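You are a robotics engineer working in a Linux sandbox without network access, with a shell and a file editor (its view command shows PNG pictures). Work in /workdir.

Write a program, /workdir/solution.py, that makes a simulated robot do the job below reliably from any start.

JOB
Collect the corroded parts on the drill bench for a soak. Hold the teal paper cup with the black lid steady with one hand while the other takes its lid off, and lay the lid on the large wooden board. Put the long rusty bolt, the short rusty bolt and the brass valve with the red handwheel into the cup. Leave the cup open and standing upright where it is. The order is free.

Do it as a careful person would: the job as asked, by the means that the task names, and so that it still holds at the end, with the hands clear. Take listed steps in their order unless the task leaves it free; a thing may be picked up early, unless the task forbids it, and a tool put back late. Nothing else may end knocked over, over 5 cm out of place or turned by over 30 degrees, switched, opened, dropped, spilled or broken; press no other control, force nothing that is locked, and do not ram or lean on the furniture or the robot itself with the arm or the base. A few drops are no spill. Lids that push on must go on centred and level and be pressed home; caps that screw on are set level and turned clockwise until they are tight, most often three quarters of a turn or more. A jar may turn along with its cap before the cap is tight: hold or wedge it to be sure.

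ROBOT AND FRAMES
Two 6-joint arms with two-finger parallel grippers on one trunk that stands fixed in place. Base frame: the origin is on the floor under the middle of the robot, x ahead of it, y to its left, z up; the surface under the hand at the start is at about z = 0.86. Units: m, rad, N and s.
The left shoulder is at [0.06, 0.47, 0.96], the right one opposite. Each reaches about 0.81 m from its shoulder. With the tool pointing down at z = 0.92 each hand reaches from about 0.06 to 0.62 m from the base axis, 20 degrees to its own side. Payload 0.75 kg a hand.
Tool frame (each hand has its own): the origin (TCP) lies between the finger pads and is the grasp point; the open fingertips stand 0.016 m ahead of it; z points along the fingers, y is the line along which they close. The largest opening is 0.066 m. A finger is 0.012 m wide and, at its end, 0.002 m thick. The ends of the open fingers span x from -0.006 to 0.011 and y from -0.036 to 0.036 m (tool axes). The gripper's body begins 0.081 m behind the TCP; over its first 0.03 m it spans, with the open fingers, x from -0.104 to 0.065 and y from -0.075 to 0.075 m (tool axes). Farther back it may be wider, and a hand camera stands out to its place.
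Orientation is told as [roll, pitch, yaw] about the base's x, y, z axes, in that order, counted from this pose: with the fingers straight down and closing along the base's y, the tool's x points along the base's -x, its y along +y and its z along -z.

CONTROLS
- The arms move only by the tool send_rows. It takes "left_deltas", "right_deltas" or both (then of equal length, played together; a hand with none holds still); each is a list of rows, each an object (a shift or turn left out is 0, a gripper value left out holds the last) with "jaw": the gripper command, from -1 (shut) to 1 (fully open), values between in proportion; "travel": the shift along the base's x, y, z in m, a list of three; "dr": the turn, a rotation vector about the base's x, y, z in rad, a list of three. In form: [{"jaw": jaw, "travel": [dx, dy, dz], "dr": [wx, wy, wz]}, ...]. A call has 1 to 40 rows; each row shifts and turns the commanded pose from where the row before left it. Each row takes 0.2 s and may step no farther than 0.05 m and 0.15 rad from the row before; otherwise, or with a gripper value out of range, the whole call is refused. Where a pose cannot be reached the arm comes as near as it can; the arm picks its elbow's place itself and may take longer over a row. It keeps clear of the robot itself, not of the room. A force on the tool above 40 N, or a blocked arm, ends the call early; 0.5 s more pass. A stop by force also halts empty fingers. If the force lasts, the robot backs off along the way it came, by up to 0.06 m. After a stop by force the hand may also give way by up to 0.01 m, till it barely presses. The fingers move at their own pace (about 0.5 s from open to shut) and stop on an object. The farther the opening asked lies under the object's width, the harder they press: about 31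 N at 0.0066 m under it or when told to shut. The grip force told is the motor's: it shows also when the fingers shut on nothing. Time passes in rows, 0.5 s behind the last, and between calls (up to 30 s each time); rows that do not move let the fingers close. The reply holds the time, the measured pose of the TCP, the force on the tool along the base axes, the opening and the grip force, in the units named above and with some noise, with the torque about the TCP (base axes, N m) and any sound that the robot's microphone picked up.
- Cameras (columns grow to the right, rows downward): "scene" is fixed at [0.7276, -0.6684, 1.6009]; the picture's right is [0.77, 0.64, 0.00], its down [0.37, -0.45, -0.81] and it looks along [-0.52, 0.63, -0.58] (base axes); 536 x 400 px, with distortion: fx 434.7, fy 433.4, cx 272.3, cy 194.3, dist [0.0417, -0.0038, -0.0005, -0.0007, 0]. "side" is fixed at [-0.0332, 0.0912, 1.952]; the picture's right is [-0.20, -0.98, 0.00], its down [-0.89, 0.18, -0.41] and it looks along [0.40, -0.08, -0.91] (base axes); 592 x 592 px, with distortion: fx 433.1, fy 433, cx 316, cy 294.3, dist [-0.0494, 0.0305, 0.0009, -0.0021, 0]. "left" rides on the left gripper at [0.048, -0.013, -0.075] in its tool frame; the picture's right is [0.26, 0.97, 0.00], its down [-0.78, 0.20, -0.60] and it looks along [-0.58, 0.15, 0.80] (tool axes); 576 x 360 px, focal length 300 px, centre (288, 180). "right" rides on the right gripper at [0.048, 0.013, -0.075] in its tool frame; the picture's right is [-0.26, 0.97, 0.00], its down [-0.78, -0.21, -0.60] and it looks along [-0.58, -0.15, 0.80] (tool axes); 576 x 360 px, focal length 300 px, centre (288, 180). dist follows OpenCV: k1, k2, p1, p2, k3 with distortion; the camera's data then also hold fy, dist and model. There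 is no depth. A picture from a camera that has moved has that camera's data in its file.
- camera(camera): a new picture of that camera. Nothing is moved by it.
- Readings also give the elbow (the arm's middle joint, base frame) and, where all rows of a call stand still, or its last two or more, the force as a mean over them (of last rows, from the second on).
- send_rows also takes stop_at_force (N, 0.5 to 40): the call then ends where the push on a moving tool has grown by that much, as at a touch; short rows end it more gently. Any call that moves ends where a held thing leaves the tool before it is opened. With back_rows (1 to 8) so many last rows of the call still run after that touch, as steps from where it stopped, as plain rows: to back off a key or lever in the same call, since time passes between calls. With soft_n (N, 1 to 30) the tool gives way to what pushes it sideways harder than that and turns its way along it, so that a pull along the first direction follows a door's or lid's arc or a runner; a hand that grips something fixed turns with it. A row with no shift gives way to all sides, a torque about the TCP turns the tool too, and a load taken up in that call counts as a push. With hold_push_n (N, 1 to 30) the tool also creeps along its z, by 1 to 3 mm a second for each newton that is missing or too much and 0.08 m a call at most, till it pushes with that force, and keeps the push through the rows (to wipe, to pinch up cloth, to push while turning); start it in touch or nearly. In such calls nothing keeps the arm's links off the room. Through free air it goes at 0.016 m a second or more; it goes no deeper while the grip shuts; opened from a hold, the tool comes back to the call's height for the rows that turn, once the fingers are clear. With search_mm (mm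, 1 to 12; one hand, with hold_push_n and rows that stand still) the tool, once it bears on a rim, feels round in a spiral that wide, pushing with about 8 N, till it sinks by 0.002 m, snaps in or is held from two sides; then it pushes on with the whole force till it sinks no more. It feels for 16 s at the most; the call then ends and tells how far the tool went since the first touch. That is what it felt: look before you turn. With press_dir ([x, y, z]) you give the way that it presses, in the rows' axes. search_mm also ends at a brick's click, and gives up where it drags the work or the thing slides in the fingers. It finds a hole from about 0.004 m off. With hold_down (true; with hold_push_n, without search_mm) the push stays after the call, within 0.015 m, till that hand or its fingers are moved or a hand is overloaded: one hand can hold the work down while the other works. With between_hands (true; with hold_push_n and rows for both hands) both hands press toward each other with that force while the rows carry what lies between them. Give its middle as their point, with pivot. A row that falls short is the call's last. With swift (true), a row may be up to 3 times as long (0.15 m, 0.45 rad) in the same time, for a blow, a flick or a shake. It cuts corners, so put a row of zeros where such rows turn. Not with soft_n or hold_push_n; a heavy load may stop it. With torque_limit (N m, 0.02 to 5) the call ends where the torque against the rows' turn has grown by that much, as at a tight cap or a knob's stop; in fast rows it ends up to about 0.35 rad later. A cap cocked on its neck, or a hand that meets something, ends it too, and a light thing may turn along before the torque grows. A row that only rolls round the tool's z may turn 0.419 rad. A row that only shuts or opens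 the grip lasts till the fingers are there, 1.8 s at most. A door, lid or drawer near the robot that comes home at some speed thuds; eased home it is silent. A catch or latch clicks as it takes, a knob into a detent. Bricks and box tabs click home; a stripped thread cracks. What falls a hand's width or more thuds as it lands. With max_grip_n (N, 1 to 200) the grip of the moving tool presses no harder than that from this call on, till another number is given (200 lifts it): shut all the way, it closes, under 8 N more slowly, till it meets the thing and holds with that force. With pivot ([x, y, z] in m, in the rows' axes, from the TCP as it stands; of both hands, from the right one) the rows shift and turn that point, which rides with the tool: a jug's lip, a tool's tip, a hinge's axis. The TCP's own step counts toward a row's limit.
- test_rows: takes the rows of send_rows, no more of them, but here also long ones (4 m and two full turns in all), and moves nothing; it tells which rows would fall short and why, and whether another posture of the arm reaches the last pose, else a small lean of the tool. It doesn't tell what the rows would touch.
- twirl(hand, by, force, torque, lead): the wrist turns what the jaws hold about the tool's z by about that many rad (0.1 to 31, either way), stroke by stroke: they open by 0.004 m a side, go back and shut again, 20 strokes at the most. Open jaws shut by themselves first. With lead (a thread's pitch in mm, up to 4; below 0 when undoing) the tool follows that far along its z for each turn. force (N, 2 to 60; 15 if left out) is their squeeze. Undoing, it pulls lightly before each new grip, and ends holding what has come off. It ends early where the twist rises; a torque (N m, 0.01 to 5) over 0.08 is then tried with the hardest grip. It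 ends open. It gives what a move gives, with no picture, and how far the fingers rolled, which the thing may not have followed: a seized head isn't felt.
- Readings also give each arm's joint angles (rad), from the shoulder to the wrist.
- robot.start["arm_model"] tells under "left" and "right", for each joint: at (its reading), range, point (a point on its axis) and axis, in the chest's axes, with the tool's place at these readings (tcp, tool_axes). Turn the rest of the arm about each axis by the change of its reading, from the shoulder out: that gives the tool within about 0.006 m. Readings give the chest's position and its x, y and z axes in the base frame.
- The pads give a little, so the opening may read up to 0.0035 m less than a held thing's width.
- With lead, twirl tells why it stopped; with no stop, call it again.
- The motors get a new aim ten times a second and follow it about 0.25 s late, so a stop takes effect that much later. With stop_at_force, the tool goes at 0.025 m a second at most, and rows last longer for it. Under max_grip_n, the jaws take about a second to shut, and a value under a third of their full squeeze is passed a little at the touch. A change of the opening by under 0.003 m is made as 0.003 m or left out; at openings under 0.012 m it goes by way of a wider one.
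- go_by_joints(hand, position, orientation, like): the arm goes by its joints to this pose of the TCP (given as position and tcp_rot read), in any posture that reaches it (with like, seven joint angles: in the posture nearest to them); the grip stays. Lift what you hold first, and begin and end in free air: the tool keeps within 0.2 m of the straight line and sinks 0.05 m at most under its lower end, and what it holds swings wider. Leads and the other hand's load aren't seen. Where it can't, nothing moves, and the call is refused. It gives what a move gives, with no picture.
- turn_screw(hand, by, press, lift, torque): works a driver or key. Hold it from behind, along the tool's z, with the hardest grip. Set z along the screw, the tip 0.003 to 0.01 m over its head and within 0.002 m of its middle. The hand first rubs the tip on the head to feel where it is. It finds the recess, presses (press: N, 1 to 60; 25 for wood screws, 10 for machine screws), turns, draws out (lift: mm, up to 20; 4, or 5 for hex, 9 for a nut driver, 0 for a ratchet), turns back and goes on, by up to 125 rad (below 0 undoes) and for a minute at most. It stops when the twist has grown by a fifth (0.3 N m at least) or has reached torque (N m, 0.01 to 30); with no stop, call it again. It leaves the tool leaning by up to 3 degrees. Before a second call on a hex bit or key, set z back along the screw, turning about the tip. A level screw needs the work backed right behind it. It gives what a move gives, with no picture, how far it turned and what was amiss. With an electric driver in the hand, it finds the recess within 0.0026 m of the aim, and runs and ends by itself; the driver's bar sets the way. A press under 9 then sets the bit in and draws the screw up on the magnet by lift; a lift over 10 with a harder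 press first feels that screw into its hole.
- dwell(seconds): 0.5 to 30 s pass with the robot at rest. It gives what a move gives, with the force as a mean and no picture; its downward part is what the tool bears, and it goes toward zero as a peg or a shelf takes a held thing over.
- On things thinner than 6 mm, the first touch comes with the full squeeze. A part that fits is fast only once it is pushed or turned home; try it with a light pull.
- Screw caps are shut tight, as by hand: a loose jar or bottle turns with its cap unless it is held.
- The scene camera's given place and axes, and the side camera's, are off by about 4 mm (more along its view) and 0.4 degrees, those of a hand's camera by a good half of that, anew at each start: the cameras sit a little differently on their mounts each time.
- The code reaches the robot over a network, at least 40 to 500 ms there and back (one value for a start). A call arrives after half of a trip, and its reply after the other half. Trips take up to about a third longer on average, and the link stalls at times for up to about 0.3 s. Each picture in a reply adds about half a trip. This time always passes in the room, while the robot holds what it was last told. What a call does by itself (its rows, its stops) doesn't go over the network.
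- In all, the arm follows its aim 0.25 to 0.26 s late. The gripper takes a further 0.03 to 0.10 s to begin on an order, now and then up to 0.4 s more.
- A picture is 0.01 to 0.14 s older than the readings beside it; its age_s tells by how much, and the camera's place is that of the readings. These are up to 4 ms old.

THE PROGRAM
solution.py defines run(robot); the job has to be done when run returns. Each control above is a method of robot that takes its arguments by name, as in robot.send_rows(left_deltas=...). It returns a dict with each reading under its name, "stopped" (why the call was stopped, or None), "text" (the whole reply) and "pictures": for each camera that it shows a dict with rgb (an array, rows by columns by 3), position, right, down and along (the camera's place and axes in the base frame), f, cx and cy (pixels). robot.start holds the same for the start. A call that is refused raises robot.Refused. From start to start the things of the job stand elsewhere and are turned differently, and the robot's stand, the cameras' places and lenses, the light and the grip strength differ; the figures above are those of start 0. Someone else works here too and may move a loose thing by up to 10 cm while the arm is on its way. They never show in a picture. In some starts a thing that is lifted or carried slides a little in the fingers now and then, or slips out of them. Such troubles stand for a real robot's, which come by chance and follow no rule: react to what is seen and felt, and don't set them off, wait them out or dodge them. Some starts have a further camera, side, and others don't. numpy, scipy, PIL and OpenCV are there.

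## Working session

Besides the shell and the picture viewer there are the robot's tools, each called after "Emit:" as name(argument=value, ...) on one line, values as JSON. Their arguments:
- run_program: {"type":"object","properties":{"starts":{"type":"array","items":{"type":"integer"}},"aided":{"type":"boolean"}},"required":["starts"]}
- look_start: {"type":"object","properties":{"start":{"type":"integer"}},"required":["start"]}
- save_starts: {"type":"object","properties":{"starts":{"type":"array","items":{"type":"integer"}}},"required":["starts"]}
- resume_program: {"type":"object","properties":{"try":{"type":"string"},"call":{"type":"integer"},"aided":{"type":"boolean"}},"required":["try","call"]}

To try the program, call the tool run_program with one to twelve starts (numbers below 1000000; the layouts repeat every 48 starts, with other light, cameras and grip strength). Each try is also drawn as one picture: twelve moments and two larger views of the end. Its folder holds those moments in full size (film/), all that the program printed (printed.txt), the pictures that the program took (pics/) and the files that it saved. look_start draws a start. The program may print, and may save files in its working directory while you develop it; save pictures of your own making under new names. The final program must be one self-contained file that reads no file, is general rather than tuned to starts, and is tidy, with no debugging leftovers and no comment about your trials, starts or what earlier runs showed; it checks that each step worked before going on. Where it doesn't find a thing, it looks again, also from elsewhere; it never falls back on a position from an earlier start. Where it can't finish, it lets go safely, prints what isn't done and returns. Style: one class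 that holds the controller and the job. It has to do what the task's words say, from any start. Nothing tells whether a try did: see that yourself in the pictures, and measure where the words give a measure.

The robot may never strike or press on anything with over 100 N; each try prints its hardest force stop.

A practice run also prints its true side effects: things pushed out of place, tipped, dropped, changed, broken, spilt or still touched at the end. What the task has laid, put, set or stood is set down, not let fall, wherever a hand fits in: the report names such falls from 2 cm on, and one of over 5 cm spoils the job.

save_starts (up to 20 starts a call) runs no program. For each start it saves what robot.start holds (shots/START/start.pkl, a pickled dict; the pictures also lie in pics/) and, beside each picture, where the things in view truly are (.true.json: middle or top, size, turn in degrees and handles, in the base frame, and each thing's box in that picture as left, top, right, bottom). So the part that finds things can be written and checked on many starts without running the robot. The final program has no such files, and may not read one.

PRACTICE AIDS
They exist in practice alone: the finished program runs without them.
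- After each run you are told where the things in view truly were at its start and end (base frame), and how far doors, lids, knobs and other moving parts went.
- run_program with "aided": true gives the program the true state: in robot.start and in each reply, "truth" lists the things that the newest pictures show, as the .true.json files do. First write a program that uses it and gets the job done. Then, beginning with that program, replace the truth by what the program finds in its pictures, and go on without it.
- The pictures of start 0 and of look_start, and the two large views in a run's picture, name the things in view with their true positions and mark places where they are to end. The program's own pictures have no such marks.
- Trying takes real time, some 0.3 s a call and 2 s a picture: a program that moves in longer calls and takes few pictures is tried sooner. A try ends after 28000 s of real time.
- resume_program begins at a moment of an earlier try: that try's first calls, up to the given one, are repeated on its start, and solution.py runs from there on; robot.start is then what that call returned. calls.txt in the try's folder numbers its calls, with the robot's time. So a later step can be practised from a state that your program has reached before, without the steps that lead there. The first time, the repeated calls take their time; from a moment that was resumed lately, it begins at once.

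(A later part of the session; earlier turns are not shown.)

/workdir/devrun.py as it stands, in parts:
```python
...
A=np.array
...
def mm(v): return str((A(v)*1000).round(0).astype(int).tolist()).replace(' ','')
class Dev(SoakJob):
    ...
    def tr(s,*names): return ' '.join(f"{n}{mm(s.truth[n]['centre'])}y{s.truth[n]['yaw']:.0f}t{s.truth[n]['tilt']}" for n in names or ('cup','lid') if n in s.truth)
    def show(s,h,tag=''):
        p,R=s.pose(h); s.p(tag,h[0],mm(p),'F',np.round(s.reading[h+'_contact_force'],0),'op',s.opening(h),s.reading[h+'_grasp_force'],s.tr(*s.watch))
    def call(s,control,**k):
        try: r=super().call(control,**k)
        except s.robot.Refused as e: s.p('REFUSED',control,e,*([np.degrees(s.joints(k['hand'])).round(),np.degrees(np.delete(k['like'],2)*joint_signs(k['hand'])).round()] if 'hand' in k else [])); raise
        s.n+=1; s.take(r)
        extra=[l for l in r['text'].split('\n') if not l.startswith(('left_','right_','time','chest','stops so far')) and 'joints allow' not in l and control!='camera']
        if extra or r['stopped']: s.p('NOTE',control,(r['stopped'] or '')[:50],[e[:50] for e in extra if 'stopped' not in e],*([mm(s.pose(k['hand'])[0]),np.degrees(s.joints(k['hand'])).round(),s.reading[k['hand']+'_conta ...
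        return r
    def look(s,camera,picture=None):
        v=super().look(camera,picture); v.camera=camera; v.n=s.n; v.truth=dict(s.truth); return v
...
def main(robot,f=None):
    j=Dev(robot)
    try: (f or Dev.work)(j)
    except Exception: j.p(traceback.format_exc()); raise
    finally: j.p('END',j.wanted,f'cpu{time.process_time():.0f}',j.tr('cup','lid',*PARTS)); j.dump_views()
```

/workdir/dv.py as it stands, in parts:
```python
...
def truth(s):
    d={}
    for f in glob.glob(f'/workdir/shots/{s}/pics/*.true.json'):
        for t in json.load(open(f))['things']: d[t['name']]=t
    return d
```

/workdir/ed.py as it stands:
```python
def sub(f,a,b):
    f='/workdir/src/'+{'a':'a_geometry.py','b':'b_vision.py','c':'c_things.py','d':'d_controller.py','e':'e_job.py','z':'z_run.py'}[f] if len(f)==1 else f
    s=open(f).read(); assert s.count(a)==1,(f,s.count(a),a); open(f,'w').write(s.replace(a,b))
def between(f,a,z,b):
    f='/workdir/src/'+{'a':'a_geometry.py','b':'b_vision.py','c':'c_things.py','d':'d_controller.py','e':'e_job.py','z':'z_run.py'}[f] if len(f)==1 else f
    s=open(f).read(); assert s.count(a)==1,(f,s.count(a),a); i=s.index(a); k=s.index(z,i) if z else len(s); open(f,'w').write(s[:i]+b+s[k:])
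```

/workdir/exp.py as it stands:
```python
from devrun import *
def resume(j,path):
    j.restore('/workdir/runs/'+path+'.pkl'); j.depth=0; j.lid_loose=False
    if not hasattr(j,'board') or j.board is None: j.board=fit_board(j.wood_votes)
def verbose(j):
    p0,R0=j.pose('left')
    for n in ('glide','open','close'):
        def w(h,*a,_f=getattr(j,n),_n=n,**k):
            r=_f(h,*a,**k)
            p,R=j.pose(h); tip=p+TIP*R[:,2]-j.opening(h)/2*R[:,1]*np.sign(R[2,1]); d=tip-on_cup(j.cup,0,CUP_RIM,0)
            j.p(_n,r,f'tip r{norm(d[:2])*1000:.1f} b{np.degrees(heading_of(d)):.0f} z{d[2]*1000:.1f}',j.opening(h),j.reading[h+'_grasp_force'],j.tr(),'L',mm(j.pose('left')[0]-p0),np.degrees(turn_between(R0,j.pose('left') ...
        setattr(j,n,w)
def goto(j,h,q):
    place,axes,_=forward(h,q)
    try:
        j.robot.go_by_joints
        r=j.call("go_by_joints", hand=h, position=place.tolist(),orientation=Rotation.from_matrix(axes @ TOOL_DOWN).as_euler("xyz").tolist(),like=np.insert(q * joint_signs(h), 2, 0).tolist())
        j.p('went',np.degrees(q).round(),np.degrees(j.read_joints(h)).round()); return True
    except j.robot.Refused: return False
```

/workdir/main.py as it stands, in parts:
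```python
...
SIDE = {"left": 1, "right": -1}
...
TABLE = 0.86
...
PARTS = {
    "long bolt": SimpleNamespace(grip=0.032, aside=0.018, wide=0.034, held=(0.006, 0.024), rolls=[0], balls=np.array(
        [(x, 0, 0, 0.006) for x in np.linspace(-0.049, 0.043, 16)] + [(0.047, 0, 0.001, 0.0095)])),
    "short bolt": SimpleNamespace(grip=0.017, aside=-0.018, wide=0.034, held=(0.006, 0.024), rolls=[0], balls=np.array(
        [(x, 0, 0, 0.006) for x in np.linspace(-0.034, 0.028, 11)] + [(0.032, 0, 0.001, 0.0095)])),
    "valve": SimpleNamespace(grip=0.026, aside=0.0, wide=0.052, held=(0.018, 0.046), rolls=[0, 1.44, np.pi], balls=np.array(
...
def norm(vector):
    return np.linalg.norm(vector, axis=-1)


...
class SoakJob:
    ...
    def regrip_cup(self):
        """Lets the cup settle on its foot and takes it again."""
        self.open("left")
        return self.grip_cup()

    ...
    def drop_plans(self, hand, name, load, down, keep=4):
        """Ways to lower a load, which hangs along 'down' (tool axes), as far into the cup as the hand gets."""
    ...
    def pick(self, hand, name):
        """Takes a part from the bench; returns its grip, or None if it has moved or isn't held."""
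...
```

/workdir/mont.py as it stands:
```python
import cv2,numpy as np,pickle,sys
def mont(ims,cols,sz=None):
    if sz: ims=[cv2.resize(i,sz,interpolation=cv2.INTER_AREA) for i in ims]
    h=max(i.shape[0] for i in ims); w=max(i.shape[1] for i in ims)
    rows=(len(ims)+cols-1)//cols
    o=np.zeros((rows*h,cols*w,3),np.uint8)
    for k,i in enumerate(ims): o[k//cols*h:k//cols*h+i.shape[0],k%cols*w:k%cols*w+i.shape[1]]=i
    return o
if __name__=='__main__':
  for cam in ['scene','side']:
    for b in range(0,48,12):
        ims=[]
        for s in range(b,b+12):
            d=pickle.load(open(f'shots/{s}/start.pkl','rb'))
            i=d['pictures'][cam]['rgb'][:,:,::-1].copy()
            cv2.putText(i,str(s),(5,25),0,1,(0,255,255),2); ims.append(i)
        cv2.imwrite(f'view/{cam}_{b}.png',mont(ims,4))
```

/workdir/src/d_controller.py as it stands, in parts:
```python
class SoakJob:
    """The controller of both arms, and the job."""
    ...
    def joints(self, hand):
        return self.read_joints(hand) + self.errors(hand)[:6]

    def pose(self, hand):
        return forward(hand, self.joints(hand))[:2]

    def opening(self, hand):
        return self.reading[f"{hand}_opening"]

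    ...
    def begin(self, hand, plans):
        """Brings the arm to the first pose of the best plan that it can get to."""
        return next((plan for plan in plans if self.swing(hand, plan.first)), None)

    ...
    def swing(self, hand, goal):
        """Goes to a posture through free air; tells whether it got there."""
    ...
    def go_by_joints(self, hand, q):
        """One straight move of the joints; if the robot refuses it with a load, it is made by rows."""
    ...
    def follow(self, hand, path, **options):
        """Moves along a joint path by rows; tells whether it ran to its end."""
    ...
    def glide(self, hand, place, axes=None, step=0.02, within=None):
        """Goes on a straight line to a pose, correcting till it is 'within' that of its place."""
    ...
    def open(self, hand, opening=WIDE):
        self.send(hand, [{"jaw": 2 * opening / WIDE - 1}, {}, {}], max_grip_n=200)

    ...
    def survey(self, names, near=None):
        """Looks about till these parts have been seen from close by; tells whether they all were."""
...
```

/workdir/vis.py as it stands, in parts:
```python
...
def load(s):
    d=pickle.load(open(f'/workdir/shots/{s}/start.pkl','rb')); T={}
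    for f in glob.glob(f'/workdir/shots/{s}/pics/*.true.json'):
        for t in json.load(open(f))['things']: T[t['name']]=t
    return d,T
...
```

```bash
cd /workdir && python3 - <<'E'
from ed import *
sub('devrun.py',"""        return r
    def look(""","""        s.track(control)
        return r
    def track(s,control):
        name=s.watch[1] if len(s.watch)>1 else 'lid'; t=s.truth.get(name)
        for h in SIDE:
            if t and s.opening(h)<.034 and s.reading[h+'_grasp_force']>5:
                p,R=s.pose(h); c=(A(t['centre'])-p)@R
                if norm(c)<.1 and (getattr(s,'inhand',None) is None or norm(c-s.inhand)>.004): s.inhand=c; s.p('inhand',name,control,mm(c),'op',s.opening(h),s.reading[h+'_grasp_force'],'dip',round(np.degrees(np.arcsin(-R[2,2]))),'xup',round(R[2,0],2),'t',t['tilt'])
    def look(""")
E
cat > solution.py <<'E'
import sys; sys.path.insert(0,'/workdir')
from exp import *
import devrun
def f(j):
    resume(j,'039_start103/snap107')
    p,R=j.pose('left'); j.glide('left',np.r_[p[:2],TABLE+.026],R,step=.003); j.show('left'); j.regrip_cup()
    def gbj(h,q):
        start=j.joints(h)
        if start[4]*q[4]<0:
            path=np.linspace(start,q,2+int(np.abs(q-start).max()/.08)); r=j.follow(h,path[1:]); j.p('CROSS',np.degrees(start).round(),np.degrees(q).round(),np.degrees(j.joints(h)).round()); return r
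        return SoakJob.go_by_joints(j,h,q)
    j.go_by_joints=gbj
    D=np.radians
    for q in ([30,10,80,-100,25,0],[30,10,80,-97,-25,2],[25,15,70,-60,26,-18],[30,10,80,-107,-25,12],[25,10,70,-20,30,70],[25,10,70,10,-20,50],[25,10,70,0,60,0]): j.swing('right',D(q))
    for name in ('valve','long bolt','short bolt'):
        PARTS[name].aside=0
        for k in range(3):
            if name not in j.parts: j.survey([name])
            g=j.pick('right',name)
            if g: break
        def pics(tag):
            for c in ('right','scene'): v=j.look(c); v.load=j.load['right']; v.name=name; v.tag=tag; v.tool=j.pose('right')
        pics('picked')
        plan=j.begin('right',j.drop_plans('right',name,j.load['right'],g.down)); pics('hover')
        j.glide('right',*plan.poses[0],step=.01,within=.002)
        j.glide('right',*plan.poses[1],step=.006); pics('low')
        j.open('right',j.opening('right')+.018); j.load['right']=None; j.glide('right',*plan.poses[2],step=.01); pics('after'); j.p(j.tr('cup',*PARTS))
def run(robot): main(robot,f)
E
```

```text
(no output)
```

Emit:
resume_program(try="039_start103", call=107, aided=true)

```text
start 103: the program ran to its end; ended at 319 s after 108 calls; force stops 0; side effects: coffee cup is still touched; picture: runs/040_start103/film.png
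truly, at the start (base frame, m): paper coffee cup middle [0.453, 0.087, 0.941], turned -113.0 degrees; long rusty bolt middle [0.363, -0.188, 0.868], turned -47.0 degrees; short rusty bolt middle [0.439, -0.362, 0.868], turned 164.0 degrees; tarnished brass valve middle [0.324, -0.388, 0.888], turned 122.0 degrees; drill vise screw middle [0.453, 0.455, 1.07], turned to -0.0 degrees (shut 0.0, open 2520.0); drill vise jaw middle [0.53, 0.455, 1.069], slid to -0.0 (shut 0.0, open 0.028); drill press switch middle [0.52, 0.455, 1.331], turned to -0.0 degrees (shut 0.0, open 50.0); drill press table middle [0.59, 0.455, 1.041], slid to 0.06 (shut 0.0, open 0.08); cup lid middle [0.453, 0.087, 1.032], turned -113.0 degrees; drill press feed lever middle [0.62, 0.369, 1.33], turned to -0.0 degrees (shut 0.0, open 160.0); table crank middle [0.72, 0.383, 1.068], turned to -0.0 degrees (shut -2160.0, open 720.0)
truly, at the end (base frame, m): paper coffee cup middle [0.456, 0.086, 0.943], turned -113.0 degrees; long rusty bolt middle [0.615, 0.217, 0.868], turned -76.0 degrees; short rusty bolt middle [0.482, 0.081, 1.02], turned 153.0 degrees; tarnished brass valve middle [0.456, 0.088, 0.967], turned -113.0 degrees; cup lid middle [0.592, -0.099, 0.898], turned -159.0 degrees; oak board middle [0.65, -0.1, 0.875], turned 0.0 degrees; spring clamp middle [0.296, -0.105, 0.711], turned 0.0 degrees; drill vise screw middle [0.453, 0.455, 1.07], turned to -0.0 degrees (shut 0.0, open 2520.0); drill vise jaw middle [0.53, 0.455, 1.069], slid to -0.0 (shut 0.0, open 0.028); drill press table middle [0.59, 0.455, 1.041], slid to 0.06 (shut 0.0, open 0.08); table crank middle [0.72, 0.383, 1.068], turned to -0.0 degrees (shut -2160.0, open 720.0)
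truly, parts that move: drill vise screw turns from 0 (shut) to 2520 (open) degrees: -0 at the start, -0 to -0 on the way, -0 at the end; drill vise jaw slides from 0 (shut) to 28 (open) mm: -0 at the start, -0 to -0 on the way, -0 at the end; drill press switch turns from 0 (shut) to 50 (open) degrees: -0 at the start, -0 to -0 on the way, -0 at the end; drill press table slides from 0 (shut) to 80 (open) mm: 60 at the start, 60 to 60 on the way, 60 at the end; drill press feed lever turns from 0 (shut) to 160 (open) degrees: -0 at the start, -0 to -0 on the way, -0 at the end; table crank turns from -2160 (shut) to 720 (open) degrees: -0 at the start, -0 to -0 on the way, -0 at the end; belt cover turns from 0 (shut) to 100 (open) degrees: -0 at the start, -0 to -0 on the way, -0 at the end
```

```bash
cd /workdir && grep -v notice runs/040*/log.txt | cut -c1-190; python3 - <<'E'
import pickle,glob,cv2,numpy as np
from mont import mont
vs=pickle.load(open(glob.glob('runs/040*/views.pkl')[0],'rb'))
ims=[]
for v in vs:
    if 'tag' in v and v['camera']=='right':
        i=(255*(v['rgb'][...,::-1]/255.)**.8).astype(np.uint8).copy(); cv2.putText(i,f"{v['n']} {v['name']} {v['tag']}",(5,18),0,.6,(0,255,255),2); ims.append(cv2.resize(i,None,fx=.65,fy=.65,interpolation=cv2.INTER_AREA))
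cv2.imwrite('view/c.png',mont(ims,4))
E
```

```text
108   165  l [447,91,889] F [ 2. -0.  8.] op 0.0585 12.2 cup[454,85,942]y-113t2 lid[592,-99,898]y-159t0
111   169  closed l [446,90,887] F [1. 2. 5.] op 0.0585 11.5 cup[455,82,941]y-113t0 lid[592,-99,898]y-159t0
111   169 <regrip_cup() True from 108 cup[455,82,941]y-113t0 lid[592,-99,898]y-159t0
113   173 CROSS [ 30.  10.  80. -99.  25.  -0.] [ 30.  10.  80. -97. -25.   2.] [ 30.  10.  80. -97. -25.   2.]
114   176 CROSS [ 30.  10.  80. -97. -25.   2.] [ 25.  15.  70. -60.  26. -18.] [ 25.  15.  70. -60.  26. -18.]
115   180 CROSS [ 25.  15.  70. -60.  26. -18.] [  30.   10.   80. -107.  -25.   12.] [  30.   10.   80. -107.  -25.   11.]
116   183 CROSS [  30.   10.   80. -107.  -25.   11.] [ 28.  10.  75. -63.   3.  41.] [ 28.  10.  75. -63.   3.  41.]
118   188 CROSS [ 25.  10.  70. -20.  30.  70.] [ 25.  10.  70.  10. -20.  50.] [ 25.  10.  70.  10. -20.  50.]
119   192 CROSS [ 25.  10.  70.  10. -20.  50.] [25. 10. 70.  0. 60.  0.] [25. 10. 70.  0. 60. -0.]
124   200 <pick(right,valve) None from 119 cup[455,82,941]y-113t0 valve[334,-440,888]y121t0
132   213  inhand valve send_rows [-26,-1,-3] op 0.0308 33.5 dip 76 xup -0.25 t 0
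133   214  closed r [323,-418,878] F [1. 3. 8.] op 0.0308 33.0 cup[454,82,941]y-113t0 valve[334,-440,888]y121t0
135   218 <pick(right,valve) {end=3.14 roll=0.00 tilt=0.25 lean=0.00} from 124 cup[455,82,941]y-113t0 valve[303,-423,975]y121t1
138   220 inhand valve go_by_joints [-27,-2,5] op 0.0308 32.9 dip 65 xup 0.26 t 47
140   223 inhand valve go_by_joints [-31,-5,7] op 0.03 29.1 dip 8 xup 0.99 t 112
147   231 inhand valve send_rows [-28,-3,22] op 0.0296 32.4 dip 14 xup 0.97 t 141
153   236 cup[458,94,945]y-113t9 long bolt[363,-188,868]y-47t3 short bolt[439,-362,868]y164t4 valve[459,98,995]y-111t156
165   255  inhand long bolt send_rows [-28,-1,18] op 0.0109 33.0 dip 76 xup -0.25 t 2
166   256  closed r [339,-166,878] F [ 2.  4. 13.] op 0.0109 33.4 cup[455,90,944]y-113t6 long bolt[360,-189,868]y-47t2
168   260 <pick(right,long bolt) {end=0.00 roll=0.00 tilt=0.25 lean=0.00} from 153 cup[456,90,944]y-113t6 long bolt[333,-183,953]y-47t3
173   266 inhand long bolt go_by_joints [-31,-4,21] op 0.0109 33.3 dip 7 xup 0.99 t 100
179   274 inhand long bolt send_rows [-31,-2,15] op 0.0109 32.9 dip 10 xup 0.98 t 90
185   278 cup[454,87,943]y-113t3 long bolt[457,85,1049]y-115t89 short bolt[439,-362,868]y164t4 valve[455,89,967]y-113t179
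195   295  inhand short bolt send_rows [-23,-1,15] op 0.0191 32.5 dip 76 xup -0.25 t 4
196   296  closed r [464,-369,877] F [ 5. -0.  9.] op 0.0191 33.1 cup[455,87,943]y-113t3 short bolt[439,-361,868]y165t4
198   300 <pick(right,short bolt) {end=0.00 roll=0.00 tilt=0.25 lean=0.00} from 185 cup[455,87,943]y-113t3 short bolt[446,-375,957]y164t4
202   304 inhand short bolt go_by_joints [-18,-1,10] op 0.0109 32.8 dip 47 xup 0.68 t 60
204   308 inhand short bolt send_rows [-17,-3,14] op 0.0094 32.7 dip 15 xup 0.97 t 88
204   308 CROSS [  35.   23.   73.  -68.   15. -105.] [  47.   28.   70. -105.  -24.  -80.] [  47.   29.   70. -106.  -25.  -79.]
215   318 cup[456,86,943]y-113t3 long bolt[615,217,868]y-76t120 short bolt[482,81,1020]y153t65 valve[456,88,967]y-113t178
215   318 END ['long bolt', 'short bolt', 'valve'] cpu13 cup[456,86,943]y-113t3 lid[592,-99,898]y-159t0 long bolt[615,217,868]y-76t120 short bolt[482,81,1020]y153t65 valve[456,88,967]y-113t1
```

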